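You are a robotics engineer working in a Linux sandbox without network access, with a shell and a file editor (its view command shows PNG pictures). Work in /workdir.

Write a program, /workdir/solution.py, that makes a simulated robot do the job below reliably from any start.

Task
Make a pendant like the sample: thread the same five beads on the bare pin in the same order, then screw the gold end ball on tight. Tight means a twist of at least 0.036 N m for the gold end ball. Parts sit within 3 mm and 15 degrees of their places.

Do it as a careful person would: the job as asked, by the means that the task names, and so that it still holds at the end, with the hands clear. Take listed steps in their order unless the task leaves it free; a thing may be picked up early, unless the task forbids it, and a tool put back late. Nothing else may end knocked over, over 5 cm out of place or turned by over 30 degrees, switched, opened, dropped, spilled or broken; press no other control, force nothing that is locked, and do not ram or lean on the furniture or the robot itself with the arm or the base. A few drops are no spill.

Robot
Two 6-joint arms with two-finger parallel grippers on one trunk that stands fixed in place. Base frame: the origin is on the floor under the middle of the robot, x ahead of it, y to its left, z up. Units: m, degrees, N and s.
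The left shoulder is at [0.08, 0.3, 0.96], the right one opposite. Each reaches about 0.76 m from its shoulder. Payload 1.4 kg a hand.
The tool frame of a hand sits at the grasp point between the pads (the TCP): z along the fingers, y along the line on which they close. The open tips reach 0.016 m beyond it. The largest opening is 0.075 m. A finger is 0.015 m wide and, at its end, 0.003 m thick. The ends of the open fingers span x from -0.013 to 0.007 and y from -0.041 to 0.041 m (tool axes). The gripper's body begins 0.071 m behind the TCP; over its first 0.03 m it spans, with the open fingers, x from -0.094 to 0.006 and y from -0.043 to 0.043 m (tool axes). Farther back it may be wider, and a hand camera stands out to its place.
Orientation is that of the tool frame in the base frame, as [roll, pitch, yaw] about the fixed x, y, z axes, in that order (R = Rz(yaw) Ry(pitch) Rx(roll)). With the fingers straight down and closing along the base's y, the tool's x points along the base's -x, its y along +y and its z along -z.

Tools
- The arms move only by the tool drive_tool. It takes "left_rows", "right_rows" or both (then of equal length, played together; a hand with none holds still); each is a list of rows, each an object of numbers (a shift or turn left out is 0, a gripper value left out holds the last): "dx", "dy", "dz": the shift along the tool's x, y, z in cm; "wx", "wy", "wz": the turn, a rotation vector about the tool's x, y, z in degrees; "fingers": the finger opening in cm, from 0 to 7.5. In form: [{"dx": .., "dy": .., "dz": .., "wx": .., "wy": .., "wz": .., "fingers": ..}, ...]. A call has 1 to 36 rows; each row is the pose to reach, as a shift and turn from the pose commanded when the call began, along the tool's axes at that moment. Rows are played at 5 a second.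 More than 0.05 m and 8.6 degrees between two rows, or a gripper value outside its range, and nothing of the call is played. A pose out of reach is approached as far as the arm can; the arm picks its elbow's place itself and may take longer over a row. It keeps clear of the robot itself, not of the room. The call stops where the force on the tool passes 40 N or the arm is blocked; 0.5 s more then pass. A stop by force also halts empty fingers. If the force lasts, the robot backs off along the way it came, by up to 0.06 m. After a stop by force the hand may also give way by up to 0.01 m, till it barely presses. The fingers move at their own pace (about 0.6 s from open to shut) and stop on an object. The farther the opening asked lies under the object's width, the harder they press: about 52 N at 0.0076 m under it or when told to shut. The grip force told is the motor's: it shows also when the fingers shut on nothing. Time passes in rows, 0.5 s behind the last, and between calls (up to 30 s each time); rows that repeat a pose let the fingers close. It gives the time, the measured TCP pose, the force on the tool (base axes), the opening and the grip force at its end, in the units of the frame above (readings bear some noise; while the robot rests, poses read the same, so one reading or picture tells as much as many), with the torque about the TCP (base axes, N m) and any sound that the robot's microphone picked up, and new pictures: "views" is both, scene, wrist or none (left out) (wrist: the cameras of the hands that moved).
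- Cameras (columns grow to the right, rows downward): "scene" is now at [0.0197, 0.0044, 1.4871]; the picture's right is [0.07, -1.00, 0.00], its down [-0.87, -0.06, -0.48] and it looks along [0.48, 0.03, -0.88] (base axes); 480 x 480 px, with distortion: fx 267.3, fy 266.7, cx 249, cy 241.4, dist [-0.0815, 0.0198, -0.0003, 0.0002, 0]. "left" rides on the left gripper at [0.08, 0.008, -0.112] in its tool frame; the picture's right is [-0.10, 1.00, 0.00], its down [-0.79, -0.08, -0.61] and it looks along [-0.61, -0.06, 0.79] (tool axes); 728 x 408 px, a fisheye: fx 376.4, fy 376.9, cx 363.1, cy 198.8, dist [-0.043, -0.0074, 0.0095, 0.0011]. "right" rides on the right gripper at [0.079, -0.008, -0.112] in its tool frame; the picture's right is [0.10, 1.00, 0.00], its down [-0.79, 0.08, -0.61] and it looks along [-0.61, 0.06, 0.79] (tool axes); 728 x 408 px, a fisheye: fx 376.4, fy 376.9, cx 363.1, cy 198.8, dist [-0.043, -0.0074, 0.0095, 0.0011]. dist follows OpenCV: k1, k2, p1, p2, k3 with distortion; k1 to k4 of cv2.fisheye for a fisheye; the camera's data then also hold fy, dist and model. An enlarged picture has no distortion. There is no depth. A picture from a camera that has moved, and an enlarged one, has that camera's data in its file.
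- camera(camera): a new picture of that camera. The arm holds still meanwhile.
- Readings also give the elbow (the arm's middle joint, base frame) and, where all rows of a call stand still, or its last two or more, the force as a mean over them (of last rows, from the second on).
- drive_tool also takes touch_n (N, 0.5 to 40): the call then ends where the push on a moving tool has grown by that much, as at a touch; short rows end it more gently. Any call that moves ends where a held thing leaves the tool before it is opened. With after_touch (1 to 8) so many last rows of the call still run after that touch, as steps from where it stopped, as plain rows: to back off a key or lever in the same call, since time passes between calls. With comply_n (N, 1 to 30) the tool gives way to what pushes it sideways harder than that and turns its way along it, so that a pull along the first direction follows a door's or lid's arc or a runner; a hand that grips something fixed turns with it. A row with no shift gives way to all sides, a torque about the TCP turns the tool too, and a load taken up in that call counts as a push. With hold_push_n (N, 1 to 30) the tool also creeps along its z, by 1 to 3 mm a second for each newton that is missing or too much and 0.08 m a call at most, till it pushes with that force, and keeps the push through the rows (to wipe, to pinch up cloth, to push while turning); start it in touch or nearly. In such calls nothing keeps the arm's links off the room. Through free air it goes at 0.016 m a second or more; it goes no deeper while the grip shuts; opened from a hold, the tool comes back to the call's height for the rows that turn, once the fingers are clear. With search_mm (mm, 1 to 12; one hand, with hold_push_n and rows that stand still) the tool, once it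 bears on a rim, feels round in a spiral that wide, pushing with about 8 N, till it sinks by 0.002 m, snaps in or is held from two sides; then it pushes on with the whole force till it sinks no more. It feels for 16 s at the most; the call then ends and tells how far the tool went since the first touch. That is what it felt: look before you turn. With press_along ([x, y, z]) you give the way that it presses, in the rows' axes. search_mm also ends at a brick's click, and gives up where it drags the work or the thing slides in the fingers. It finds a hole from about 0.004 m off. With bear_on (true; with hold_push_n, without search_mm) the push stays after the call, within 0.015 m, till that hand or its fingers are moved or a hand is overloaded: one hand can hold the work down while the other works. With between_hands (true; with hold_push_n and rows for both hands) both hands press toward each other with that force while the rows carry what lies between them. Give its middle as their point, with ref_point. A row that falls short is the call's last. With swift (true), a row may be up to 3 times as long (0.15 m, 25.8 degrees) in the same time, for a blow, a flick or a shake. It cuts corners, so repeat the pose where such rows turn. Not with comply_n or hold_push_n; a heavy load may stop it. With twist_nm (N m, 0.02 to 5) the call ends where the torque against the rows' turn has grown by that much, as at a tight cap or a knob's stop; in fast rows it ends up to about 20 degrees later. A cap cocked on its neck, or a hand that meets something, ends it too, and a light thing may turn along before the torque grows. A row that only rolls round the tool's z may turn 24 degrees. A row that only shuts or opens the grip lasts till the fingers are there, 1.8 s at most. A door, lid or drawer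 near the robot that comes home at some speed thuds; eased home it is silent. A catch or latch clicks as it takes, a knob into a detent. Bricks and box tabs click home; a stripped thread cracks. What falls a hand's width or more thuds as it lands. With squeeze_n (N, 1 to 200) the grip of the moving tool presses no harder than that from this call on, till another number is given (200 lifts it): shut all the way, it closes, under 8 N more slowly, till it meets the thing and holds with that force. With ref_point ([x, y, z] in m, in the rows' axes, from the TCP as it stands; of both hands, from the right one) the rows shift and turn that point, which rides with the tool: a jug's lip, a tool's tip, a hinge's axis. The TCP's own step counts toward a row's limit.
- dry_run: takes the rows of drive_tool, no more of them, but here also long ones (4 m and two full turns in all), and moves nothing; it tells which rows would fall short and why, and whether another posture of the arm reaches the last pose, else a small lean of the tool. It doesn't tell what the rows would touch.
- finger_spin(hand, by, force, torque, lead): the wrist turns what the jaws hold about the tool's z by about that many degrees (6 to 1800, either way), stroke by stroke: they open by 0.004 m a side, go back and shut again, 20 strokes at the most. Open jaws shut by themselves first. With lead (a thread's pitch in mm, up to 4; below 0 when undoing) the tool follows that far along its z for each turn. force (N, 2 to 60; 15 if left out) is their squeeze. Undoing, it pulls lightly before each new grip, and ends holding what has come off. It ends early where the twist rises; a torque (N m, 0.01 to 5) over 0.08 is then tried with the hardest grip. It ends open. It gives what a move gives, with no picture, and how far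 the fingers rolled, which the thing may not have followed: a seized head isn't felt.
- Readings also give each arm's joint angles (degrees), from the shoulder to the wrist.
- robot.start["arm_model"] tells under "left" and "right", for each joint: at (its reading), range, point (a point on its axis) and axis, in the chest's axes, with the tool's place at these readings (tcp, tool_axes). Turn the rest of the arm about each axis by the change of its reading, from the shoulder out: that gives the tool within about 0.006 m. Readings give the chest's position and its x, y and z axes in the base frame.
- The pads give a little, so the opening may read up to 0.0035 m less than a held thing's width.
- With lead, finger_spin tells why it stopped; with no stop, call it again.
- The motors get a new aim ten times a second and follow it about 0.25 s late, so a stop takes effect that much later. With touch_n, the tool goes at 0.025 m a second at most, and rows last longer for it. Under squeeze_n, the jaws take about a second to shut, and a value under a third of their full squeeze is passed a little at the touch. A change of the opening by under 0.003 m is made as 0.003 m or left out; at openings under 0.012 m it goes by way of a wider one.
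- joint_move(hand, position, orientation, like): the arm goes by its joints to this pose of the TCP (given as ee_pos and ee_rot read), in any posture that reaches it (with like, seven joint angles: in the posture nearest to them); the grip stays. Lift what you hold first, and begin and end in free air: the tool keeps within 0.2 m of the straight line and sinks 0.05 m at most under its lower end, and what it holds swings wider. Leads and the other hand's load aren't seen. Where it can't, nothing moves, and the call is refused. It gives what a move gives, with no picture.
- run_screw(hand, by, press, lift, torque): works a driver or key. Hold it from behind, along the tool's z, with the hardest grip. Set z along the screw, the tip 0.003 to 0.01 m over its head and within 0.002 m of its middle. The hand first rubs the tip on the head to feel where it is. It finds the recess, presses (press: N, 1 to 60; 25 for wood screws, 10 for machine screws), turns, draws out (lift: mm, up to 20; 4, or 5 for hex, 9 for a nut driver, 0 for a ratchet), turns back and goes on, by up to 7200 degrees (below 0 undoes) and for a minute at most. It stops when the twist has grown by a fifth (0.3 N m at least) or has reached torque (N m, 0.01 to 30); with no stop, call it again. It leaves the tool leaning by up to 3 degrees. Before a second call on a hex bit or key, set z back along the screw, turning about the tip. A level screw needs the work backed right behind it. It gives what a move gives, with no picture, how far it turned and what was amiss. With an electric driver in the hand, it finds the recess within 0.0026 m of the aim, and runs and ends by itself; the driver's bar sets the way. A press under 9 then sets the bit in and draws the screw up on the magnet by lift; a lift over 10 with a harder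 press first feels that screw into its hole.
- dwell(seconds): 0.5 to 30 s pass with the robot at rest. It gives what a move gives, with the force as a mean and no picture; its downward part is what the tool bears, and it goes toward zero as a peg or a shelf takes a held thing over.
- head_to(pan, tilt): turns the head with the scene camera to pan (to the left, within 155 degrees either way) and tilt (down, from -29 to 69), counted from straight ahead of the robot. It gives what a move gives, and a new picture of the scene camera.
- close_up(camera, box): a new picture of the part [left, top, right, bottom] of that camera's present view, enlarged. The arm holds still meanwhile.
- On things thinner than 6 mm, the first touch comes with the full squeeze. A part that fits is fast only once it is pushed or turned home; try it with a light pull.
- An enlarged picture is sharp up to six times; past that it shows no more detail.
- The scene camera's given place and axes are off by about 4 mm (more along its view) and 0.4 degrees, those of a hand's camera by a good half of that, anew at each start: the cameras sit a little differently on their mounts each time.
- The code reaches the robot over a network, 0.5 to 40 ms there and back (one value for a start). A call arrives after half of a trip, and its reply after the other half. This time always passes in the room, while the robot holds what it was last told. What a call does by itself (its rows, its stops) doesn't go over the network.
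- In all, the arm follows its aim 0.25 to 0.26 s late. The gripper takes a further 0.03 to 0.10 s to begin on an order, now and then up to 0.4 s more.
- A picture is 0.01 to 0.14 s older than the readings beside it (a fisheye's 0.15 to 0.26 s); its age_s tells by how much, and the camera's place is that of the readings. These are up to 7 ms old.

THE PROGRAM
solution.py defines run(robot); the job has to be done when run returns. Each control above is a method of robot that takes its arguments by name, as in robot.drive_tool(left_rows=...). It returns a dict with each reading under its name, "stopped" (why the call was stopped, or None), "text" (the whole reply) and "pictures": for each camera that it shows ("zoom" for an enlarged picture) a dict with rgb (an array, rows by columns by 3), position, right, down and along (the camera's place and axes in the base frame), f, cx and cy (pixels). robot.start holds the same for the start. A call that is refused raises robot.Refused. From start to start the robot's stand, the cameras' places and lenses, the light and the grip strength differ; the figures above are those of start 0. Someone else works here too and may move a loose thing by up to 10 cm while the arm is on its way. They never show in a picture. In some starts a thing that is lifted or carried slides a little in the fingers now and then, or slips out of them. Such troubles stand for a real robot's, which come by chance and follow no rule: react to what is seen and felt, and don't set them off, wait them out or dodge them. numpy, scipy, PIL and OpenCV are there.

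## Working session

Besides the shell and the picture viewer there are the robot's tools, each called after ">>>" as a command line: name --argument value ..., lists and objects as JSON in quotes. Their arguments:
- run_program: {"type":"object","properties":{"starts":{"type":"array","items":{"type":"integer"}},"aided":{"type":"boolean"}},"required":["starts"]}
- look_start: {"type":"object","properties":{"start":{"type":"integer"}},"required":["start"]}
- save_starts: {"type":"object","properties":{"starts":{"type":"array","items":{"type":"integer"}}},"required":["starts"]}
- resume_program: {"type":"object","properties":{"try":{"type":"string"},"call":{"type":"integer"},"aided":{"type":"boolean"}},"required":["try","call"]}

Start 0 reads:
time: 0.0
left_ee_pos: [0.3965, 0.2987, 0.8845]
left_ee_rot: [179.8, -0.1, 179.4]
left_wrist_force: [0.7, -0.2, 0.1]
left_moment: [0.02, -0.01, 0.0]
left_opening: 0.075
left_finger_force: 0.1
left_joint angles: [0.3, 26.8, 0.0, 93.3, 60.0, 90.2, -0.3]
left_elbow: [0.1989, 0.2991, 1.1961]
right_ee_pos: [0.397, -0.2993, 0.8845]
right_ee_rot: [-179.6, 0.0, -179.4]
right_wrist_force: [-0.8, 0.3, -0.3]
right_moment: [-0.01, 0.0, -0.02]
right_opening: 0.075
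right_finger_force: 0.0
right_joint angles: [0.4, 26.8, 0.0, 93.3, 59.9, 90.4, -0.3]
right_elbow: [0.199, -0.2989, 1.1961]
chest position: [0.0, 0.0001, 0.9601]
chest axes: [[1.0, 0.0, 0.0], [0.0, 1.0, 0.0], [0.0, 0.0, 1.0]]
head pan, tilt: [3.8, 61.2]
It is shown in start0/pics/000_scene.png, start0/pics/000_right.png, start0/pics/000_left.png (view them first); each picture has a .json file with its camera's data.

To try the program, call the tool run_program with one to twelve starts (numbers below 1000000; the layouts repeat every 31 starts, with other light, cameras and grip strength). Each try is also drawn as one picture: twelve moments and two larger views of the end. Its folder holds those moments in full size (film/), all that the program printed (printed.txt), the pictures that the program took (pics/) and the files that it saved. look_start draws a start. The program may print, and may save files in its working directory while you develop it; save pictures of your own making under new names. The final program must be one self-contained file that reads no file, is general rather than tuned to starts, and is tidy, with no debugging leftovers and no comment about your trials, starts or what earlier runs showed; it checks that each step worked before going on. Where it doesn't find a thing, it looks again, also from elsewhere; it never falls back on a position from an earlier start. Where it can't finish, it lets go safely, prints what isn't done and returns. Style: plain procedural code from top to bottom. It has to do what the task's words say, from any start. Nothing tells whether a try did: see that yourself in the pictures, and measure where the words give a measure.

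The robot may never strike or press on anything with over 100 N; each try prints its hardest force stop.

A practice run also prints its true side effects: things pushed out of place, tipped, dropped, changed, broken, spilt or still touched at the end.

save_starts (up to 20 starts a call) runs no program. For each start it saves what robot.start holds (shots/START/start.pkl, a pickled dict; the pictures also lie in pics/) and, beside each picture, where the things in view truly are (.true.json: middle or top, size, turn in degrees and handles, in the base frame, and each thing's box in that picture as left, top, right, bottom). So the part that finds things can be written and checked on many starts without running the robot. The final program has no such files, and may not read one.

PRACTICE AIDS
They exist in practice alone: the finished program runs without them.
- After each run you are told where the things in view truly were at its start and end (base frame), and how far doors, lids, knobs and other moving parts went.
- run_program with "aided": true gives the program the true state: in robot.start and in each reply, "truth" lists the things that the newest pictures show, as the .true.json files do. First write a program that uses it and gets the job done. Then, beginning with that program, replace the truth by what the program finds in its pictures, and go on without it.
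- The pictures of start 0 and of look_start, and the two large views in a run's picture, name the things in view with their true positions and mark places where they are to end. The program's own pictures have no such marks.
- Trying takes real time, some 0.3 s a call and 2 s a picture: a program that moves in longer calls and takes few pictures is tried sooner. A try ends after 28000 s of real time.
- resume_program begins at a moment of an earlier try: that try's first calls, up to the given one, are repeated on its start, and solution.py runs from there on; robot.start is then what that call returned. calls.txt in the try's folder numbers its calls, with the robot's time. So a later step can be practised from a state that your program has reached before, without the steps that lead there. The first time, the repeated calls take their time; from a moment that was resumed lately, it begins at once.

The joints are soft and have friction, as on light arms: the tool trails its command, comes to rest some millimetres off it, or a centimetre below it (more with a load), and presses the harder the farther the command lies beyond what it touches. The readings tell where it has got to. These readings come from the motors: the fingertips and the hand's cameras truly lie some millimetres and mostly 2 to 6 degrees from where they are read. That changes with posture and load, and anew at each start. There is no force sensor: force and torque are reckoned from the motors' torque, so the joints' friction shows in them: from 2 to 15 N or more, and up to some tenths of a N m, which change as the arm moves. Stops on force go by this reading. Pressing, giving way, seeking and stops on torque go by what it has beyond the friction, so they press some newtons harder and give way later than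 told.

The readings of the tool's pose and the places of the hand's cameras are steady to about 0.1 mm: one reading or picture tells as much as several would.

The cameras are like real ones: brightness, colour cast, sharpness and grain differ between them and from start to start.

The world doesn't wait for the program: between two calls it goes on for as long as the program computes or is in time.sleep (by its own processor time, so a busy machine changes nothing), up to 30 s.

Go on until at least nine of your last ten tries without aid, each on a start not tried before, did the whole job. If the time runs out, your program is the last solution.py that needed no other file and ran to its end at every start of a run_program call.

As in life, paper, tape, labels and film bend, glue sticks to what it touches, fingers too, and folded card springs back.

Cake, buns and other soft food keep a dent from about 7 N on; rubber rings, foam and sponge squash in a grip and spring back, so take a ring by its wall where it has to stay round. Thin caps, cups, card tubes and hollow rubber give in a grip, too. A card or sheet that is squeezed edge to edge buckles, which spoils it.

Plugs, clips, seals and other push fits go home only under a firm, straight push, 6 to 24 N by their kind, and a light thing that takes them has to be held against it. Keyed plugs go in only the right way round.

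```bash
cd /workdir; ls -laR . | head -60; cat start0/pics/*.json; nproc; free -g; python3 -c "import cv2, scipy, numpy; print(cv2.__version__, scipy.__version__, numpy.__version__)"
```

```text
.:
total 16
drwxr-xr-x  4 agent agent 4096 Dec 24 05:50 .
drwxr-xr-x 22 root  root  4096 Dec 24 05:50 ..
drwxr-xr-x  2 agent agent 4096 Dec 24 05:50 pics
drwxr-xr-x  3 agent agent 4096 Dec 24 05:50 start0

./pics:
total 8
drwxr-xr-x 2 agent agent 4096 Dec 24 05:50 .
drwxr-xr-x 4 agent agent 4096 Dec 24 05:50 ..

./start0:
total 12
drwxr-xr-x 3 agent agent 4096 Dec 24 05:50 .
drwxr-xr-x 4 agent agent 4096 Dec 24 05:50 ..
drwxr-xr-x 2 agent agent 4096 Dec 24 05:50 pics

./start0/pics:
total 1088
drwxr-xr-x 2 agent agent   4096 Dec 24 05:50 .
drwxr-xr-x 3 agent agent   4096 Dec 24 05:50 ..
-rw-r--r-- 1 agent agent    275 Jan  1  1970 000_left.json
-rw-r--r-- 1 agent agent 444952 Jan  1  1970 000_left.png
-rw-r--r-- 1 agent agent    275 Jan  1  1970 000_right.json
-rw-r--r-- 1 agent agent 343397 Jan  1  1970 000_right.png
-rw-r--r-- 1 agent agent    277 Jan  1  1970 000_scene.json
-rw-r--r-- 1 agent agent 301437 Jan  1  1970 000_scene.png
{"position": [0.3167, 0.3068, 0.9962], "right": [0.1069, 0.9942, 0.0008], "down": [0.7879, -0.0852, 0.6098], "along": [0.6064, -0.0646, -0.7925], "f": 376.4, "cx": 363.1, "cy": 198.8, "fy": 376.9, "dist": [-0.043, -0.0074, 0.0095, 0.0011], "model": "fisheye", "age_s": 0.197}{"position": [0.3168, -0.3085, 0.9965], "right": [-0.1085, 0.994, -0.0089], "down": [0.7868, 0.0913, 0.6105], "along": [0.6078, 0.0592, -0.7919], "f": 376.4, "cx": 363.1, "cy": 198.8, "fy": 376.9, "dist": [-0.043, -0.0074, 0.0095, 0.0011], "model": "fisheye", "age_s": 0.199}{"position": [0.0197, 0.0044, 1.4871], "right": [0.0667, -0.9978, 0.0], "down": [-0.8744, -0.0585, -0.4817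], "along": [0.4806, 0.0321, -0.8764], "f": 267.3, "cx": 249.0, "cy": 241.4, "fy": 266.7, "dist": [-0.0815, 0.0198, -0.0003, 0.0002, 0], "model": "radial", "age_s": 0.041}2
               total        used        free      shared  buff/cache   available
Mem:               3           0           3           0           0           3
Swap:              0           0           0
4.12.0 1.16.1 2.3.5
```

View /workdir/start0/pics/000_scene.png

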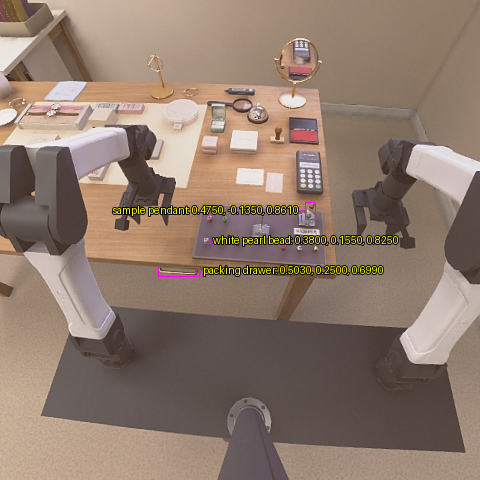

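View /workdir/start0/pics/000_right.png

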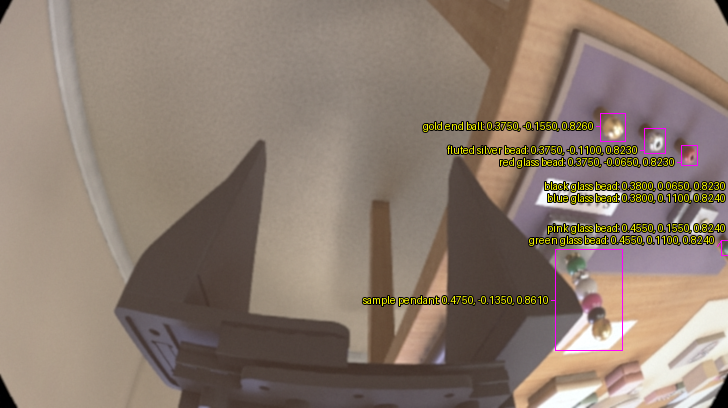

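View /workdir/start0/pics/000_left.png

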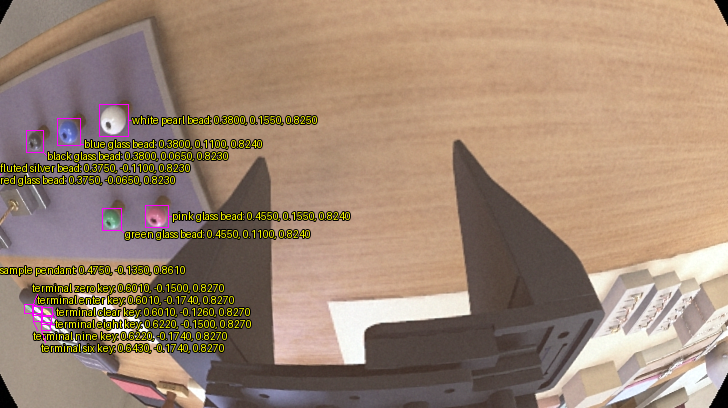

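>>> save_starts --starts '[0,1,2,3,4,5,6,7,8,9,10,11,12,13,14,15,16,17,18,19]'

```text
shots/0: start.pkl, pics/000_scene.true.json, pics/000_right.true.json, pics/000_left.true.json
shots/1: start.pkl, pics/000_scene.true.json, pics/000_right.true.json, pics/000_left.true.json
shots/2: start.pkl, pics/000_scene.true.json, pics/000_right.true.json, pics/000_left.true.json
shots/3: start.pkl, pics/000_scene.true.json, pics/000_right.true.json, pics/000_left.true.json
shots/4: start.pkl, pics/000_scene.true.json, pics/000_right.true.json, pics/000_left.true.json
shots/5: start.pkl, pics/000_scene.true.json, pics/000_right.true.json, pics/000_left.true.json
shots/6: start.pkl, pics/000_scene.true.json, pics/000_right.true.json, pics/000_left.true.json
shots/7: start.pkl, pics/000_scene.true.json, pics/000_right.true.json, pics/000_left.true.json
shots/8: start.pkl, pics/000_scene.true.json, pics/000_right.true.json, pics/000_left.true.json
shots/9: start.pkl, pics/000_scene.true.json, pics/000_right.true.json, pics/000_left.true.json
shots/10: start.pkl, pics/000_scene.true.json, pics/000_right.true.json, pics/000_left.true.json
shots/11: start.pkl, pics/000_scene.true.json, pics/000_right.true.json, pics/000_left.true.json
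shots/12: start.pkl, pics/000_scene.true.json, pics/000_right.true.json, pics/000_left.true.json
shots/13: start.pkl, pics/000_scene.true.json, pics/000_right.true.json, pics/000_left.true.json
shots/14: start.pkl, pics/000_scene.true.json, pics/000_right.true.json, pics/000_left.true.json
shots/15: start.pkl, pics/000_scene.true.json, pics/000_right.true.json, pics/000_left.true.json
shots/16: start.pkl, pics/000_scene.true.json, pics/000_right.true.json, pics/000_left.true.json
shots/17: start.pkl, pics/000_scene.true.json, pics/000_right.true.json, pics/000_left.true.json
shots/18: start.pkl, pics/000_scene.true.json, pics/000_right.true.json, pics/000_left.true.json
shots/19: start.pkl, pics/000_scene.true.json, pics/000_right.true.json, pics/000_left.true.json
```

>>> look_start --start 1

```text
time: 0.0
left_ee_pos: [0.3967, 0.3003, 0.8866]
left_ee_rot: [-179.5, 0.0, 179.9]
left_wrist_force: [-0.2, 0.7, -0.2]
left_moment: [-0.02, -0.02, 0.01]
left_opening: 0.075
left_finger_force: 0.1
left_joint angles: [-0.2, 26.6, 0.0, 93.2, 60.2, 89.5, -0.3]
left_elbow: [0.1981, 0.301, 1.196]
right_ee_pos: [0.398, -0.2997, 0.8846]
right_ee_rot: [-179.7, 0.3, -179.4]
right_wrist_force: [-0.1, -0.3, 0.1]
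right_moment: [0.02, -0.01, 0.02]
right_opening: 0.075
right_finger_force: 0.0
right_joint angles: [0.2, 26.7, 0.0, 93.3, 59.7, 90.3, -0.4]
right_elbow: [0.1988, -0.299, 1.1961]
chest position: [-0.0001, -0.0001, 0.96]
chest axes: [[1.0, 0.0, 0.0], [0.0, 1.0, 0.0], [0.0, 0.0, 1.0]]
head pan, tilt: [-5.2, 51.4]
pictures: runs/002_start1/pics/000_scene.png, runs/002_start1/pics/000_right.png, runs/002_start1/pics/000_left.png
```

```bash
cd /workdir; ls shots/0 shots/0/pics; cat shots/0/pics/*.true.json | head -c 7000; python3 -c "
import pickle
s=pickle.load(open('shots/0/start.pkl','rb'))
for k,v in s.items():
    if k=='pictures':
        for c,p in v.items(): print(c,{a:(b if a!='rgb' else b.shape) for a,b in p.items()})
    else: print(repr(k),repr(v))
"
```

```text
shots/0:
pics
start.pkl

shots/0/pics:
000_left.json
000_left.png
000_left.true.json
000_right.json
000_right.png
000_right.true.json
000_scene.json
000_scene.png
000_scene.true.json
{"time_s": 0.0, "things": [{"name": "green glass bead", "centre": [0.455, 0.11, 0.824], "size": [0.016, 0.015, 0.011], "yaw": -90.0, "tilt": 0, "foot_top_z": [0.819, 0.83], "box": [102, 208, 121, 230]}, {"name": "fluted silver bead", "centre": [0.375, -0.11, 0.823], "size": [0.015, 0.014, 0.009], "yaw": -90.0, "tilt": 0, "foot_top_z": [0.819, 0.828], "box": [-44, 161, -42, 172]}, {"name": "white pearl bead", "centre": [0.38, 0.155, 0.825], "size": [0.017, 0.016, 0.013], "yaw": -90.0, "tilt": 0, "foot_top_z": [0.819, 0.832], "box": [99, 104, 128, 136]}, {"name": "pink glass bead", "centre": [0.455, 0.155, 0.824], "size": [0.016, 0.015, 0.011], "yaw": -90.0, "tilt": 0, "foot_top_z": [0.819, 0.83], "box": [145, 205, 168, 227]}, {"name": "black glass bead", "centre": [0.38, 0.065, 0.823], "size": [0.014, 0.013, 0.009], "yaw": -90.0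, "tilt": 0, "foot_top_z": [0.819, 0.828], "box": [26, 130, 43, 152]}, {"name": "gold end ball", "centre": [0.375, -0.155, 0.826], "size": [0.014, 0.014, 0.014], "yaw": -90.0, "tilt": 0, "foot_top_z": [0.819, 0.832]}, {"name": "sample pendant", "centre": [0.475, -0.135, 0.861], "size": [0.017, 0.016, 0.084], "yaw": -90.0, "tilt": 0, "foot_top_z": [0.819, 0.903], "box": [-44, 237, -6, 303]}, {"name": "blue glass bead", "centre": [0.38, 0.11, 0.824], "size": [0.016, 0.015, 0.011], "yaw": -90.0, "tilt": 0, "foot_top_z": [0.819, 0.83], "box": [57, 118, 80, 145]}, {"name": "packing drawer", "centre": [0.503, 0.25, 0.699], "handles": [[0.316, 0.25, 0.714]], "moves": "slides", "axis": [-1.0, 0.0, 0.0], "now": 0.0, "shut_open": [0.0, 0.28]}, {"name": "red glass bead", "centre": [0.375, -0.065, 0.823], "size": [0.014, 0.013, 0.009], "yaw": -90.0, "tilt": 0, "foot_top_z": [0.819, 0.828], "box": [-38, 151, -27, 167]}, {"name": "terminal enter key", "centre": [0.601, -0.174, 0.827], "handles": [[0.601, -0.174, 0.828]], "moves": "slides", "axis": [0.0, 0.0, -1.0], "now": -0.0, "shut_open": [0.0, 0.002], "box": [24, 304, 33, 313]}, {"name": "terminal zero key", "centre": [0.601, -0.15, 0.827], "handles": [[0.601, -0.15, 0.828]], "moves": "slides", "axis": [0.0, 0.0, -1.0], "now": -0.0, "shut_open": [0.0, 0.002], "box": [32, 306, 42, 315]}, {"name": "terminal nine key", "centre": [0.622, -0.174, 0.827], "handles": [[0.622, -0.174, 0.828]], "moves": "slides", "axis": [0.0, 0.0, -1.0], "now": -0.0, "shut_open": [0.0, 0.002], "box": [33, 313, 42, 321]}, {"name": "terminal clear key", "centre": [0.601, -0.126, 0.827], "handles": [[0.601, -0.126, 0.828]], "moves": "slides", "axis": [0.0, 0.0, -1.0], "now": -0.0, "shut_open": [0.0, 0.002], "box": [41, 307, 52, 316]}, {"name": "terminal eight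 key", "centre": [0.622, -0.15, 0.827], "handles": [[0.622, -0.15, 0.828]], "moves": "slides", "axis": [0.0, 0.0, -1.0], "now": -0.0, "shut_open": [0.0, 0.002], "box": [41, 315, 51, 324]}, {"name": "terminal six key", "centre": [0.643, -0.174, 0.827], "handles": [[0.643, -0.174, 0.828]], "moves": "slides", "axis": [0.0, 0.0, -1.0], "now": -0.0, "shut_open": [0.0, 0.002], "box": [41, 322, 50, 330]}]}{"time_s": 0.0, "things": [{"name": "green glass bead", "centre": [0.455, 0.11, 0.824], "size": [0.016, 0.015, 0.011], "yaw": -90.0, "tilt": 0, "foot_top_z": [0.819, 0.83], "box": [721, 240, 733, 255]}, {"name": "fluted silver bead", "centre": [0.375, -0.11, 0.823], "size": [0.015, 0.014, 0.009], "yaw": -90.0, "tilt": 0, "foot_top_z": [0.819, 0.828], "box": [644, 128, 665, 153]}, {"name": "white pearl bead", "centre": [0.38, 0.155, 0.825], "size": [0.017, 0.016, 0.013], "yaw": -90.0, "tilt": 0, "foot_top_z": [0.819, 0.832]}, {"name": "pink glass bead", "centre": [0.455, 0.155, 0.824], "size": [0.016, 0.015, 0.011], "yaw": -90.0, "tilt": 0, "foot_top_z": [0.819, 0.83], "box": [736, 241, 747, 256]}, {"name": "black glass bead", "centre": [0.38, 0.065, 0.823], "size": [0.014, 0.013, 0.009], "yaw": -90.0, "tilt": 0, "foot_top_z": [0.819, 0.828], "box": [743, 179, 754, 193]}, {"name": "gold end ball", "centre": [0.375, -0.155, 0.826], "size": [0.014, 0.014, 0.014], "yaw": -90.0, "tilt": 0, "foot_top_z": [0.819, 0.832], "box": [600, 113, 625, 141]}, {"name": "sample pendant", "centre": [0.475, -0.135, 0.861], "size": [0.017, 0.016, 0.084], "yaw": -90.0, "tilt": 0, "foot_top_z": [0.819, 0.903], "box": [555, 249, 622, 350]}, {"name": "blue glass bead", "centre": [0.38, 0.11, 0.824], "size": [0.016, 0.015, 0.011], "yaw": -90.0, "tilt": 0, "foot_top_z": [0.819, 0.83], "box": [757, 185,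 769, 201]}, {"name": "packing drawer", "centre": [0.503, 0.25, 0.699], "handles": [[0.316, 0.25, 0.714]], "moves": "slides", "axis": [-1.0, 0.0, 0.0], "now": 0.0, "shut_open": [0.0, 0.28]}, {"name": "red glass bead", "centre": [0.375, -0.065, 0.823], "size": [0.014, 0.013, 0.009], "yaw": -90.0, "tilt": 0, "foot_top_z": [0.819, 0.828], "box": [681, 145, 697, 165]}, {"name": "terminal enter key", "centre": [0.601, -0.174, 0.827], "handles": [[0.601, -0.174, 0.828]], "moves": "slides", "axis": [0.0, 0.0, -1.0], "now": -0.0, "shut_open": [0.0, 0.002]}, {"name": "terminal zero key", "centre": [0.601, -0.15, 0.827], "handles": [[0.601, -0.15, 0.828]], "moves": "slides", "axis": [0.0, 0.0, -1.0], "now": -0.0, "shut_open": [0.0, 0.002]}, {"name": "terminal nine key", "centre": [0.622, -0.174, 0.827], "handles": [[0.622, -0.174, 0.828]], "moves": "slides", "axis": [0.0, 0.0, -1.0], "now": -0.0, "shut_open": [0.0, 0.002]}, {"name": "terminal clear key", "centre": [0.601, -0.126, 0.827], "handles": [[0.601, -0.126, 0.828]], "moves": "slides", "axis": [0.0, 0.0, -1.0], "now": -0.0, "shut_open": [0.0, 0.002]}, {"name": "terminal eight key", "centre": [0.622, -0.15, 0.827], "handles": [[0.622, -0.15, 0.828]], "moves": "slides", "axis": [0.0, 0.0, -1.0], "now": -0.0, "shut_open": [0.0, 0.002]}, {"name": "terminal six key", "centre": [0.643, -0.174, 0.827], "handles": [[0.643, -0.174, 0.828]], "moves": "slides", "axis": [0.0, 0.0, -1.0], "now": -0.0, "shut_open": [0.0, 0.002]}]}{"time_s": 0.0, "things": [{"name": "green glass bead", "centre": [0.455, 0.11, 0.824], "size": [0.016, 0.015, 0.011], "yaw": -90.0, "tilt": 0, "foot_top_z": [0.819, 0.83]}, {"name": "fluted silver bead", "centre": [0.375, -0.11, 0.823], "size": [0.015, 0.014, 0.009], "yaw": -90.0, "tilt": 0, "foot_top_z": [0.819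, 0.828]}, {"name": "white pearl bead", "centre": [0.38, 0.155, 0.825], "size": [0.017, 0.016, 0.013], "yaw": -90.0, "tilt": 0, "foot_top_z": [0.819, 0.832], "box": [203, 237, 209, 243]}, {"name": "pink glass bead", "centre": [0.455, 0.155, 0.824], "size": [0.016, 0.015, 0.011], "yaw": -90.0, "tilt": 0, "foot_top_z": [0.819, 0.83]}, {"name": "black glass bead", "centre": [0.38, 0.065, 0.823], "size": [0.014, 0.013, 0.009], "yaw": -90.0, "tilt": 0, "foot_top_z": [0.819, 0.828]}, {"name": "gold end ball", "centre": [0.375, -0.155, 0.826], "size": [0.014, 0.014, 0.014], "yaw": -90.0, "tilt": 0, "foot_top_z": [0.819, 0.832]}, {"name": "sample pendant", "centre": [0.475, -0.135, 0.861], "size": [0.017, 0.016, 0.084], "yaw": -90.0, "tilt": 0, "foot_top_z'stopped' None
'text' 'time: 0.0\nleft_ee_pos: [0.3965, 0.2987, 0.8845]\nleft_ee_rot: [179.8, -0.1, 179.4]\nleft_wrist_force: [0.7, -0.2, 0.1]\nleft_moment: [0.02, -0.01, 0.0]\nleft_opening: 0.075\nleft_finger_force: 0.1\nleft_joint angles: [0.3, 26.8, 0.0, 93.3, 60.0, 90.2, -0.3]\nleft_elbow: [0.1989, 0.2991, 1.1961]\nright_ee_pos: [0.397, -0.2993, 0.8845]\nright_ee_rot: [-179.6, 0.0, -179.4]\nright_wrist_force: [-0.8, 0.3, -0.3]\nright_moment: [-0.01, 0.0, -0.02]\nright_opening: 0.075\nright_finger_force: 0.0\nright_joint angles: [0.4, 26.8, 0.0, 93.3, 59.9, 90.4, -0.3]\nright_elbow: [0.199, -0.2989, 1.1961]\nchest position: [0.0, 0.0001, 0.9601]\nchest axes: [[1.0, 0.0, 0.0], [0.0, 1.0, 0.0], [0.0, 0.0, 1.0]]\nhead pan, tilt: [3.8, 61.2]'
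'time' 0.0
'left_ee_pos' [0.3965, 0.2987, 0.8845]
'left_ee_rot' [179.8, -0.1, 179.4]
'left_wrist_force' [0.7, -0.2, 0.1]
'left_moment' [0.02, -0.01, 0.0]
'left_opening' 0.075
'left_finger_force' 0.1
'left_joint angles' [0.3, 26.8, 0.0, 93.3, 60.0, 90.2, -0.3]
'left_elbow' [0.1989, 0.2991, 1.1961]
'right_ee_pos' [0.397, -0.2993, 0.8845]
'right_ee_rot' [-179.6, 0.0, -179.4]
'right_wrist_force' [-0.8, 0.3, -0.3]
'right_moment' [-0.01, 0.0, -0.02]
'right_opening' 0.075
'right_finger_force' 0.0
'right_joint angles' [0.4, 26.8, 0.0, 93.3, 59.9, 90.4, -0.3]
'right_elbow' [0.199, -0.2989, 1.1961]
'chest position' [0.0, 0.0001, 0.9601]
'chest axes' [[1.0, 0.0, 0.0], [0.0, 1.0, 0.0], [0.0, 0.0, 1.0]]
'head pan, tilt' [3.8, 61.2]
scene {'position': array([0.0197, 0.0044, 1.4871]), 'right': array([ 0.0667, -0.9978,  0.    ]), 'down': array([-0.8744, -0.0585, -0.4817]), 'along': array([ 0.4806,  0.0321, -0.8764]), 'f': 267.3, 'cx': 249.0, 'cy': 241.4, 'fy': 266.7, 'dist': array([-0.0815,  0.0198, -0.0003,  0.0002,  0.    ]), 'model': 'radial', 'age_s': 0.041, 'rgb': (480, 480, 3)}
right {'position': array([ 0.3168, -0.3085,  0.9965]), 'right': array([-0.1085,  0.994 , -0.0089]), 'down': array([0.7868, 0.0913, 0.6105]), 'along': array([ 0.6078,  0.0592, -0.7919]), 'f': 376.4, 'cx': 363.1, 'cy': 198.8, 'fy': 376.9, 'dist': array([-0.043 , -0.0074,  0.0095,  0.0011]), 'model': 'fisheye', 'age_s': 0.199, 'rgb': (408, 728, 3)}
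left {'position': array([0.3167, 0.3068, 0.9962]), 'right': array([1.069e-01, 9.942e-01, 8.000e-04]), 'down': array([ 0.7879, -0.0852,  0.6098]), 'along': array([ 0.6064, -0.0646, -0.7925]), 'f': 376.4, 'cx': 363.1, 'cy': 198.8, 'fy': 376.9, 'dist': array([-0.043 , -0.0074,  0.0095,  0.0011]), 'model': 'fisheye', 'age_s': 0.197, 'rgb': (408, 728, 3)}
'arm_model' {'left': {'at': [0.31, 26.76, 0.0, 93.35, 60.0, 90.16, -0.25], 'range': [[-148.0, 173.0], [-88.0, 118.0], [0.0, 0.0], [2.0, 175.0], [-88.0, 88.0], [2.0, 178.0], [-118.0, 118.0]], 'point': [[0.06, 0.3, -0.0409], [0.08, 0.2999, 0.0], [0.08, 0.2999, 0.0], [0.1988, 0.2992, 0.2357], [0.4409, 0.2979, 0.1648], [0.4803, 0.2977, 0.0907], [0.4407, 0.298, 0.0555]], 'axis': [[0.0, 0.0, -1.0], [0.0054, 1.0, 0.0], [0.0, 0.0, 0.0], [0.0054, 1.0, 0.0], [0.0054, 1.0, 0.0], [1.0, -0.0054, -0.0018], [0.0018, -0.0027, 1.0]], 'slides': [False, False, False, False, False, False, False], 'tcp': [0.3965, 0.2988, -0.0755], 'tool_axes': [[-1.0, 0.0098, 0.0019], [0.0099, 0.9999, 0.0027], [-0.0018, 0.0027, -1.0]]}, 'right': {'at': [0.35, 26.79, 0.0, 93.3, 59.93, 90.43, -0.25], 'range': [[-148.0, 173.0], [-88.0, 118.0], [0.0, 0.0], [2.0, 175.0], [-88.0, 88.0], [2.0, 178.0], [-118.0, 118.0]], 'point': [[0.06, -0.3, -0.0409], [0.08, -0.2999, 0.0], [0.08, -0.2999, 0.0], [0.199, -0.2991, 0.2357], [0.4411, -0.2976, 0.1648], [0.4805, -0.2974, 0.0907], [0.441, -0.2979, 0.0555]], 'axis': [[0.0, 0.0, 1.0], [-0.0062, 1.0, 0.0], [0.0, 0.0, 0.0], [-0.0062, 1.0, 0.0], [-0.0062, 1.0, 0.0], [-1.0, -0.0062, 0.0004], [-0.0003, -0.0074, -1.0]], 'slides': [False, False, False, False, False, False, False], 'tcp': [0.397, -0.2994, -0.0755], 'tool_axes': [[-0.9999, -0.0105, 0.0004], [-0.0106, 0.9999, -0.0074], [-0.0003, -0.0074, -1.0]]}}
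```

View /workdir/runs/002_start1/pics/000_scene.png

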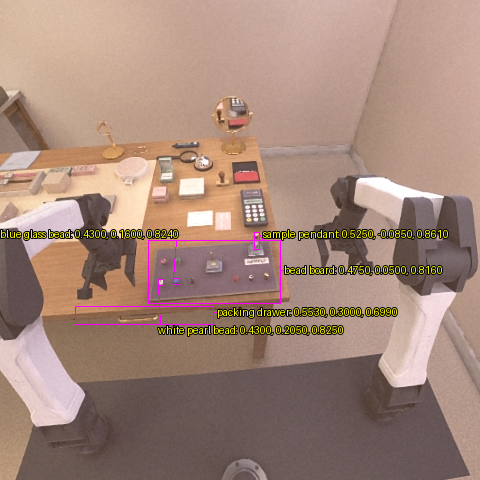

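>>> save_starts --starts '[20,21,22,23,24,25,26,27,28,29,30]'

```text
shots/20: start.pkl, pics/000_scene.true.json, pics/000_right.true.json, pics/000_left.true.json
shots/21: start.pkl, pics/000_scene.true.json, pics/000_right.true.json, pics/000_left.true.json
shots/22: start.pkl, pics/000_scene.true.json, pics/000_right.true.json, pics/000_left.true.json
shots/23: start.pkl, pics/000_scene.true.json, pics/000_right.true.json, pics/000_left.true.json
shots/24: start.pkl, pics/000_scene.true.json, pics/000_right.true.json, pics/000_left.true.json
shots/25: start.pkl, pics/000_scene.true.json, pics/000_right.true.json, pics/000_left.true.json
shots/26: start.pkl, pics/000_scene.true.json, pics/000_right.true.json, pics/000_left.true.json
shots/27: start.pkl, pics/000_scene.true.json, pics/000_right.true.json, pics/000_left.true.json
shots/28: start.pkl, pics/000_scene.true.json, pics/000_right.true.json, pics/000_left.true.json
shots/29: start.pkl, pics/000_scene.true.json, pics/000_right.true.json, pics/000_left.true.json
shots/30: start.pkl, pics/000_scene.true.json, pics/000_right.true.json, pics/000_left.true.json
```

```bash
cd /workdir; cat > tab.py <<'E'
import json,glob,pickle
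for s in range(31):
    th={}
    for c in ['scene','left','right']:
        try: d=json.load(open(f'shots/{s}/pics/000_{c}.true.json'))
        except: continue
        for t in d['things']: th[t['name']]=t
    st=pickle.load(open(f'shots/{s}/start.pkl','rb'))
    print(s, st['head pan, tilt'], st['left_ee_pos'], st['right_ee_pos'])
    print('   ', '; '.join(f"{n.replace(' bead','').replace(' glass','')} {t['centre']} {t.get('yaw') if 'sample' in n or 'board' in n else ''}" for n,t in sorted(th.items()) if 'key' not in n and 'drawer' not in n))
E
python3 tab.py | head -30
```

```text
0 [3.8, 61.2] [0.3965, 0.2987, 0.8845] [0.397, -0.2993, 0.8845]
    black [0.38, 0.065, 0.823] ; blue [0.38, 0.11, 0.824] ; fluted silver [0.375, -0.11, 0.823] ; gold end ball [0.375, -0.155, 0.826] ; green [0.455, 0.11, 0.824] ; pink [0.455, 0.155, 0.824] ; red [0.375, -0.065, 0.823] ; sample pendant [0.475, -0.135, 0.861] -90.0; white pearl [0.38, 0.155, 0.825] 
1 [-5.2, 51.4] [0.3967, 0.3003, 0.8866] [0.398, -0.2997, 0.8846]
    bare pendant pin [0.475, 0.05, 0.857] ; bead board [0.475, 0.05, 0.816] -90.0; black [0.43, 0.115, 0.823] ; blue [0.43, 0.16, 0.824] ; fluted silver [0.425, -0.06, 0.823] ; gold end ball [0.425, -0.105, 0.826] ; green [0.505, 0.16, 0.824] ; pink [0.505, 0.205, 0.824] ; red [0.425, -0.015, 0.823] ; sample pendant [0.525, -0.085, 0.861] -90.0; white pearl [0.43, 0.205, 0.825] 
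2 [-0.8, 51.5] [0.3992, 0.3029, 0.886] [0.3984, -0.2979, 0.885]
    bare pendant pin [0.425, 0.05, 0.857] ; bead board [0.425, 0.05, 0.816] -90.0; black [0.38, 0.115, 0.823] ; blue [0.38, 0.16, 0.824] ; fluted silver [0.375, -0.06, 0.823] ; gold end ball [0.375, -0.105, 0.826] ; green [0.455, 0.16, 0.824] ; pink [0.455, 0.205, 0.824] ; red [0.375, -0.015, 0.823] ; sample pendant [0.475, -0.085, 0.861] -90.0; white pearl [0.38, 0.205, 0.825] 
3 [-30.4, 60.4] [0.3992, 0.3007, 0.886] [0.3985, -0.3027, 0.8849]
    bare pendant pin [0.425, -0.15, 0.857] ; bead board [0.425, -0.15, 0.816] -90.0; black [0.38, -0.085, 0.823] ; fluted silver [0.375, -0.26, 0.823] ; gold end ball [0.375, -0.305, 0.826] ; green [0.455, -0.04, 0.824] ; pink [0.455, 0.005, 0.824] ; red [0.375, -0.215, 0.823] ; sample pendant [0.475, -0.285, 0.861] -90.0; white pearl [0.38, 0.005, 0.825] 
4 [-8.9, 60.7] [0.3972, 0.3001, 0.8852] [0.3966, -0.3005, 0.8847]
    bare pendant pin [0.475, -0.1, 0.857] ; bead board [0.475, -0.1, 0.816] -90.0; black [0.43, -0.035, 0.823] ; fluted silver [0.425, -0.21, 0.823] ; gold end ball [0.425, -0.255, 0.826] ; green [0.505, 0.01, 0.824] ; pink [0.505, 0.055, 0.824] ; red [0.425, -0.165, 0.823] ; sample pendant [0.525, -0.235, 0.861] -90.0; white pearl [0.43, 0.055, 0.825] 
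5 [8.5, 59.0] [0.3965, 0.3003, 0.8852] [0.3969, -0.3007, 0.8844]
    bare pendant pin [0.425, -0.05, 0.857] ; black [0.38, 0.015, 0.823] ; blue [0.38, 0.06, 0.824] ; fluted silver [0.375, -0.16, 0.823] ; gold end ball [0.375, -0.205, 0.826] ; green [0.455, 0.06, 0.824] ; pink [0.455, 0.105, 0.824] ; red [0.375, -0.115, 0.823] ; sample pendant [0.475, -0.185, 0.861] -90.0; white pearl [0.38, 0.105, 0.825] 
6 [-18.6, 62.7] [0.3983, 0.2976, 0.8853] [0.3995, -0.3029, 0.8848]
    black [0.33, 0.015, 0.823] ; fluted silver [0.325, -0.16, 0.823] ; gold end ball [0.325, -0.205, 0.826] ; green [0.405, 0.06, 0.824] ; pink [0.405, 0.105, 0.824] ; red [0.325, -0.115, 0.823] ; sample pendant [0.425, -0.185, 0.861] -90.0; white pearl [0.33, 0.105, 0.825] 
7 [-0.5, 54.4] [0.3957, 0.2999, 0.887] [0.3967, -0.3006, 0.8847]
    bare pendant pin [0.525, 0.0, 0.857] ; bead board [0.525, 0.0, 0.816] -90.0; black [0.48, 0.065, 0.823] ; blue [0.48, 0.11, 0.824] ; fluted silver [0.475, -0.11, 0.823] ; gold end ball [0.475, -0.155, 0.826] ; green [0.555, 0.11, 0.824] ; pink [0.555, 0.155, 0.824] ; red [0.475, -0.065, 0.823] ; sample pendant [0.575, -0.135, 0.861] -90.0; white pearl [0.48, 0.155, 0.825] 
8 [1.8, 62.2] [0.3977, 0.2991, 0.8845] [0.397, -0.3001, 0.8839]
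    bare pendant pin [0.475, 0.0, 0.857] ; bead board [0.475, 0.0, 0.816] -90.0; black [0.43, 0.065, 0.823] ; blue [0.43, 0.11, 0.824] ; fluted silver [0.425, -0.11, 0.823] ; gold end ball [0.425, -0.155, 0.826] ; green [0.505, 0.11, 0.824] ; pink [0.505, 0.155, 0.824] ; red [0.425, -0.065, 0.823] ; sample pendant [0.525, -0.135, 0.861] -90.0; white pearl [0.43, 0.155, 0.825] 
9 [12.6, 52.3] [0.3994, 0.2983, 0.8851] [0.3971, -0.3008, 0.8844]
    black [0.38, 0.065, 0.823] ; blue [0.38, 0.11, 0.824] ; fluted silver [0.375, -0.11, 0.823] ; gold end ball [0.375, -0.155, 0.826] ; green [0.455, 0.11, 0.824] ; pink [0.455, 0.155, 0.824] ; red [0.375, -0.065, 0.823] ; sample pendant [0.475, -0.135, 0.861] -90.0; white pearl [0.38, 0.155, 0.825] 
10 [9.2, 67.2] [0.398, 0.3009, 0.8857] [0.3939, -0.2999, 0.8845]
    bare pendant pin [0.475, 0.05, 0.857] ; bead board [0.475, 0.05, 0.816] -90.0; black [0.43, 0.115, 0.823] ; blue [0.43, 0.16, 0.824] ; fluted silver [0.425, -0.06, 0.823] ; gold end ball [0.425, -0.105, 0.826] ; green [0.505, 0.16, 0.824] ; pink [0.505, 0.205, 0.824] ; red [0.425, -0.015, 0.823] ; sample pendant [0.525, -0.085, 0.861] -90.0; white pearl [0.43, 0.205, 0.825] 
11 [7.6, 51.0] [0.3965, 0.3006, 0.8852] [0.3973, -0.3026, 0.8843]
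    bare pendant pin [0.425, 0.05, 0.857] ; bead board [0.425, 0.05, 0.816] -90.0; black [0.38, 0.115, 0.823] ; blue [0.38, 0.16, 0.824] ; fluted silver [0.375, -0.06, 0.823] ; gold end ball [0.375, -0.105, 0.826] ; green [0.455, 0.16, 0.824] ; pink [0.455, 0.205, 0.824] ; red [0.375, -0.015, 0.823] ; sample pendant [0.475, -0.085, 0.861] -90.0; white pearl [0.38, 0.205, 0.825] 
12 [-13.2, 66.3] [0.3983, 0.3022, 0.8858] [0.3985, -0.2994, 0.8848]
    bare pendant pin [0.425, -0.15, 0.857] ; bead board [0.425, -0.15, 0.816] -90.0; black [0.38, -0.085, 0.823] ; fluted silver [0.375, -0.26, 0.823] ; gold end ball [0.375, -0.305, 0.826] ; green [0.455, -0.04, 0.824] ; pink [0.455, 0.005, 0.824] ; red [0.375, -0.215, 0.823] ; sample pendant [0.475, -0.285, 0.861] -90.0; white pearl [0.38, 0.005, 0.825] 
13 [-2.1, 54.4] [0.3979, 0.2999, 0.8855] [0.3981, -0.2995, 0.8847]
    bare pendant pin [0.475, -0.1, 0.857] ; bead board [0.475, -0.1, 0.816] -90.0; black [0.43, -0.035, 0.823] ; fluted silver [0.425, -0.21, 0.823] ; gold end ball [0.425, -0.255, 0.826] ; green [0.505, 0.01, 0.824] ; pink [0.505, 0.055, 0.824] ; red [0.425, -0.165, 0.823] ; sample pendant [0.525, -0.235, 0.861] -90.0; white pearl [0.43, 0.055, 0.825] 
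14 [1.2, 60.5] [0.3963, 0.3003, 0.8853] [0.3972, -0.3001, 0.8842]
    bare pendant pin [0.425, -0.05, 0.857] ; black [0.38, 0.015, 0.823] ; blue [0.38, 0.06, 0.824] ; fluted silver [0.375, -0.16, 0.823] ; gold end ball [0.375, -0.205, 0.826] ; green [0.455, 0.06, 0.824] ; pink [0.455, 0.105, 0.824] ; red [0.375, -0.115, 0.823] ; sample pendant [0.475, -0.185, 0.861] -90.0; white pearl [0.38, 0.105, 0.825] 
```

```bash
cd /workdir; cat > tab.py <<'E'
import json,glob,pickle
import numpy as np
for s in range(31):
    th={}
    for c in ['scene','left','right']:
        try: d=json.load(open(f'shots/{s}/pics/000_{c}.true.json'))
        except: continue
        for t in d['things']: th[t['name']]=t
    ref=np.array(th['sample pendant']['centre'][:2])-[0.05,-0.135] if 'sample pendant' in th else None
    print(s, ref.round(3), ' '.join(f"{n.split()[0]}{tuple(((np.array(t['centre'][:2])-ref)*1000).round().astype(int).tolist())}" for n,t in sorted(th.items()) if 'key' not in n and 'drawer' not in n))
    if s==1:
        for n,t in th.items():
            if 'key' not in n: print(t)
E
python3 tab.py; python3 - <<'E'
import pickle,cv2,numpy as np
ims=[]
for s in range(12):
    st=pickle.load(open(f'/workdir/shots/{s}/start.pkl','rb'))
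    ims.append(st['pictures']['scene']['rgb'][:,:,::-1])
cv2.imwrite('/tmp/m.png',np.vstack([np.hstack(ims[i*4:i*4+4]) for i in range(3)]))
E
```

```text
0 [0.425 0.   ] black(-45, 65) blue(-45, 110) fluted(-50, -110) gold(-50, -155) green(30, 110) pink(30, 155) red(-50, -65) sample(50, -135) white(-45, 155)
1 [0.475 0.05 ] bare(0, 0) bead(0, 0) black(-45, 65) blue(-45, 110) fluted(-50, -110) gold(-50, -155) green(30, 110) pink(30, 155) red(-50, -65) sample(50, -135) white(-45, 155)
{'name': 'green glass bead', 'centre': [0.505, 0.16, 0.824], 'size': [0.016, 0.015, 0.011], 'yaw': -90.0, 'tilt': 0, 'foot_top_z': [0.819, 0.83], 'box': [726, 236, 736, 250]}
{'name': 'fluted silver bead', 'centre': [0.425, -0.06, 0.823], 'size': [0.015, 0.014, 0.009], 'yaw': -90.0, 'tilt': 0, 'foot_top_z': [0.819, 0.828], 'box': [658, 170, 673, 189]}
{'name': 'white pearl bead', 'centre': [0.43, 0.205, 0.825], 'size': [0.017, 0.016, 0.013], 'yaw': -90.0, 'tilt': 0, 'foot_top_z': [0.819, 0.832], 'box': [766, 187, 771, 201]}
{'name': 'pink glass bead', 'centre': [0.505, 0.205, 0.824], 'size': [0.016, 0.015, 0.011], 'yaw': -90.0, 'tilt': 0, 'foot_top_z': [0.819, 0.83], 'box': [739, 234, 749, 247]}
{'name': 'black glass bead', 'centre': [0.43, 0.115, 0.823], 'size': [0.014, 0.013, 0.009], 'yaw': -90.0, 'tilt': 0, 'foot_top_z': [0.819, 0.828], 'box': [740, 184, 750, 197]}
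{'name': 'gold end ball', 'centre': [0.425, -0.105, 0.826], 'size': [0.014, 0.014, 0.014], 'yaw': -90.0, 'tilt': 0, 'foot_top_z': [0.819, 0.832], 'box': [623, 168, 642, 188]}
{'name': 'blue glass bead', 'centre': [0.43, 0.16, 0.824], 'size': [0.016, 0.015, 0.011], 'yaw': -90.0, 'tilt': 0, 'foot_top_z': [0.819, 0.83], 'box': [754, 186, 764, 199]}
{'name': 'packing drawer', 'centre': [0.553, 0.3, 0.699], 'handles': [[0.366, 0.3, 0.714]], 'moves': 'slides', 'axis': [-1.0, 0.0, 0.0], 'now': 0.0, 'shut_open': [0.0, 0.28], 'box': [740, 107, 767, 124]}
{'name': 'sample pendant', 'centre': [0.525, -0.085, 0.861], 'size': [0.017, 0.016, 0.084], 'yaw': -90.0, 'tilt': 0, 'foot_top_z': [0.819, 0.903], 'box': [586, 272, 652, 360]}
{'name': 'bare pendant pin', 'centre': [0.475, 0.05, 0.857], 'size': [0.012, 0.012, 0.077], 'yaw': -90.0, 'tilt': 0, 'foot_top_z': [0.819, 0.896], 'box': [699, 225, 746, 287]}
{'name': 'bead board', 'centre': [0.475, 0.05, 0.816], 'size': [0.38, 0.19, 0.033], 'yaw': -90.0, 'tilt': 0, 'foot_top_z': [0.8, 0.833], 'box': [541, 92, 768, 300]}
{'name': 'red glass bead', 'centre': [0.425, -0.015, 0.823], 'size': [0.014, 0.013, 0.009], 'yaw': -90.0, 'tilt': 0, 'foot_top_z': [0.819, 0.828], 'box': [687, 173, 699, 190]}
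2 [0.425 0.05 ] bare(0, 0) bead(0, 0) black(-45, 65) blue(-45, 110) fluted(-50, -110) gold(-50, -155) green(30, 110) pink(30, 155) red(-50, -65) sample(50, -135) white(-45, 155)
3 [ 0.425 -0.15 ] bare(0, 0) bead(0, 0) black(-45, 65) fluted(-50, -110) gold(-50, -155) green(30, 110) pink(30, 155) red(-50, -65) sample(50, -135) white(-45, 155)
4 [ 0.475 -0.1  ] bare(0, 0) bead(0, 0) black(-45, 65) fluted(-50, -110) gold(-50, -155) green(30, 110) pink(30, 155) red(-50, -65) sample(50, -135) white(-45, 155)
5 [ 0.425 -0.05 ] bare(0, 0) black(-45, 65) blue(-45, 110) fluted(-50, -110) gold(-50, -155) green(30, 110) pink(30, 155) red(-50, -65) sample(50, -135) white(-45, 155)
6 [ 0.375 -0.05 ] black(-45, 65) fluted(-50, -110) gold(-50, -155) green(30, 110) pink(30, 155) red(-50, -65) sample(50, -135) white(-45, 155)
7 [0.525 0.   ] bare(0, 0) bead(0, 0) black(-45, 65) blue(-45, 110) fluted(-50, -110) gold(-50, -155) green(30, 110) pink(30, 155) red(-50, -65) sample(50, -135) white(-45, 155)
8 [0.475 0.   ] bare(0, 0) bead(0, 0) black(-45, 65) blue(-45, 110) fluted(-50, -110) gold(-50, -155) green(30, 110) pink(30, 155) red(-50, -65) sample(50, -135) white(-45, 155)
9 [0.425 0.   ] black(-45, 65) blue(-45, 110) fluted(-50, -110) gold(-50, -155) green(30, 110) pink(30, 155) red(-50, -65) sample(50, -135) white(-45, 155)
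10 [0.475 0.05 ] bare(0, 0) bead(0, 0) black(-45, 65) blue(-45, 110) fluted(-50, -110) gold(-50, -155) green(30, 110) pink(30, 155) red(-50, -65) sample(50, -135) white(-45, 155)
11 [0.425 0.05 ] bare(0, 0) bead(0, 0) black(-45, 65) blue(-45, 110) fluted(-50, -110) gold(-50, -155) green(30, 110) pink(30, 155) red(-50, -65) sample(50, -135) white(-45, 155)
12 [ 0.425 -0.15 ] bare(0, 0) bead(0, 0) black(-45, 65) fluted(-50, -110) gold(-50, -155) green(30, 110) pink(30, 155) red(-50, -65) sample(50, -135) white(-45, 155)
13 [ 0.475 -0.1  ] bare(0, 0) bead(0, 0) black(-45, 65) fluted(-50, -110) gold(-50, -155) green(30, 110) pink(30, 155) red(-50, -65) sample(50, -135) white(-45, 155)
14 [ 0.425 -0.05 ] bare(0, 0) black(-45, 65) blue(-45, 110) fluted(-50, -110) gold(-50, -155) green(30, 110) pink(30, 155) red(-50, -65) sample(50, -135) white(-45, 155)
15 [ 0.375 -0.05 ] black(-45, 65) fluted(-50, -110) gold(-50, -155) green(30, 110) pink(30, 155) red(-50, -65) sample(50, -135) white(-45, 155)
16 [0.525 0.   ] bare(0, 0) bead(0, 0) black(-45, 65) blue(-45, 110) fluted(-50, -110) gold(-50, -155) green(30, 110) pink(30, 155) red(-50, -65) sample(50, -135) white(-45, 155)
17 [0.475 0.   ] bare(0, 0) bead(0, 0) black(-45, 65) blue(-45, 110) fluted(-50, -110) gold(-50, -155) green(30, 110) pink(30, 155) red(-50, -65) sample(50, -135) white(-45, 155)
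18 [ 0.425 -0.15 ] bare(0, 0) bead(0, 0) black(-45, 65) fluted(-50, -110) gold(-50, -155) green(30, 110) pink(30, 155) red(-50, -65) sample(50, -135) white(-45, 155)
19 [ 0.475 -0.1  ] bare(0, 0) bead(0, 0) black(-45, 65) fluted(-50, -110) gold(-50, -155) green(30, 110) pink(30, 155) red(-50, -65) sample(50, -135) white(-45, 155)
20 [ 0.425 -0.05 ] bare(0, 0) black(-45, 65) blue(-45, 110) fluted(-50, -110) gold(-50, -155) green(30, 110) pink(30, 155) red(-50, -65) sample(50, -135) white(-45, 155)
21 [ 0.375 -0.05 ] black(-45, 65) fluted(-50, -110) gold(-50, -155) green(30, 110) pink(30, 155) red(-50, -65) sample(50, -135) white(-45, 155)
22 [0.525 0.   ] bare(0, 0) bead(0, 0) black(-45, 65) blue(-45, 110) fluted(-50, -110) gold(-50, -155) green(30, 110) pink(30, 155) red(-50, -65) sample(50, -135) white(-45, 155)
23 [0.475 0.   ] bare(0, 0) bead(0, 0) black(-45, 65) blue(-45, 110) fluted(-50, -110) gold(-50, -155) green(30, 110) pink(30, 155) red(-50, -65) sample(50, -135) white(-45, 155)
24 [ 0.475 -0.1  ] bare(0, 0) bead(0, 0) black(-45, 65) fluted(-50, -110) gold(-50, -155) green(30, 110) pink(30, 155) red(-50, -65) sample(50, -135) white(-45, 155)
25 [ 0.425 -0.05 ] bare(0, 0) black(-45, 65) blue(-45, 110) fluted(-50, -110) gold(-50, -155) green(30, 110) pink(30, 155) red(-50, -65) sample(50, -135) white(-45, 155)
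26 [ 0.375 -0.05 ] black(-45, 65) fluted(-50, -110) gold(-50, -155) green(30, 110) pink(30, 155) red(-50, -65) sample(50, -135) white(-45, 155)
27 [0.525 0.   ] bare(0, 0) bead(0, 0) black(-45, 65) blue(-45, 110) fluted(-50, -110) gold(-50, -155) green(30, 110) pink(30, 155) red(-50, -65) sample(50, -135) white(-45, 155)
28 [0.475 0.   ] bare(0, 0) bead(0, 0) black(-45, 65) blue(-45, 110) fluted(-50, -110) gold(-50, -155) green(30, 110) pink(30, 155) red(-50, -65) sample(50, -135) white(-45, 155)
29 [0.475 0.   ] bare(0, 0) bead(0, 0) black(-45, 65) blue(-45, 110) fluted(-50, -110) gold(-50, -155) green(30, 110) pink(30, 155) red(-50, -65) sample(50, -135) white(-45, 155)
30 [0.475 0.   ] bare(0, 0) bead(0, 0) black(-45, 65) blue(-45, 110) fluted(-50, -110) gold(-50, -155) green(30, 110) pink(30, 155) red(-50, -65) sample(50, -135) white(-45, 155)
```

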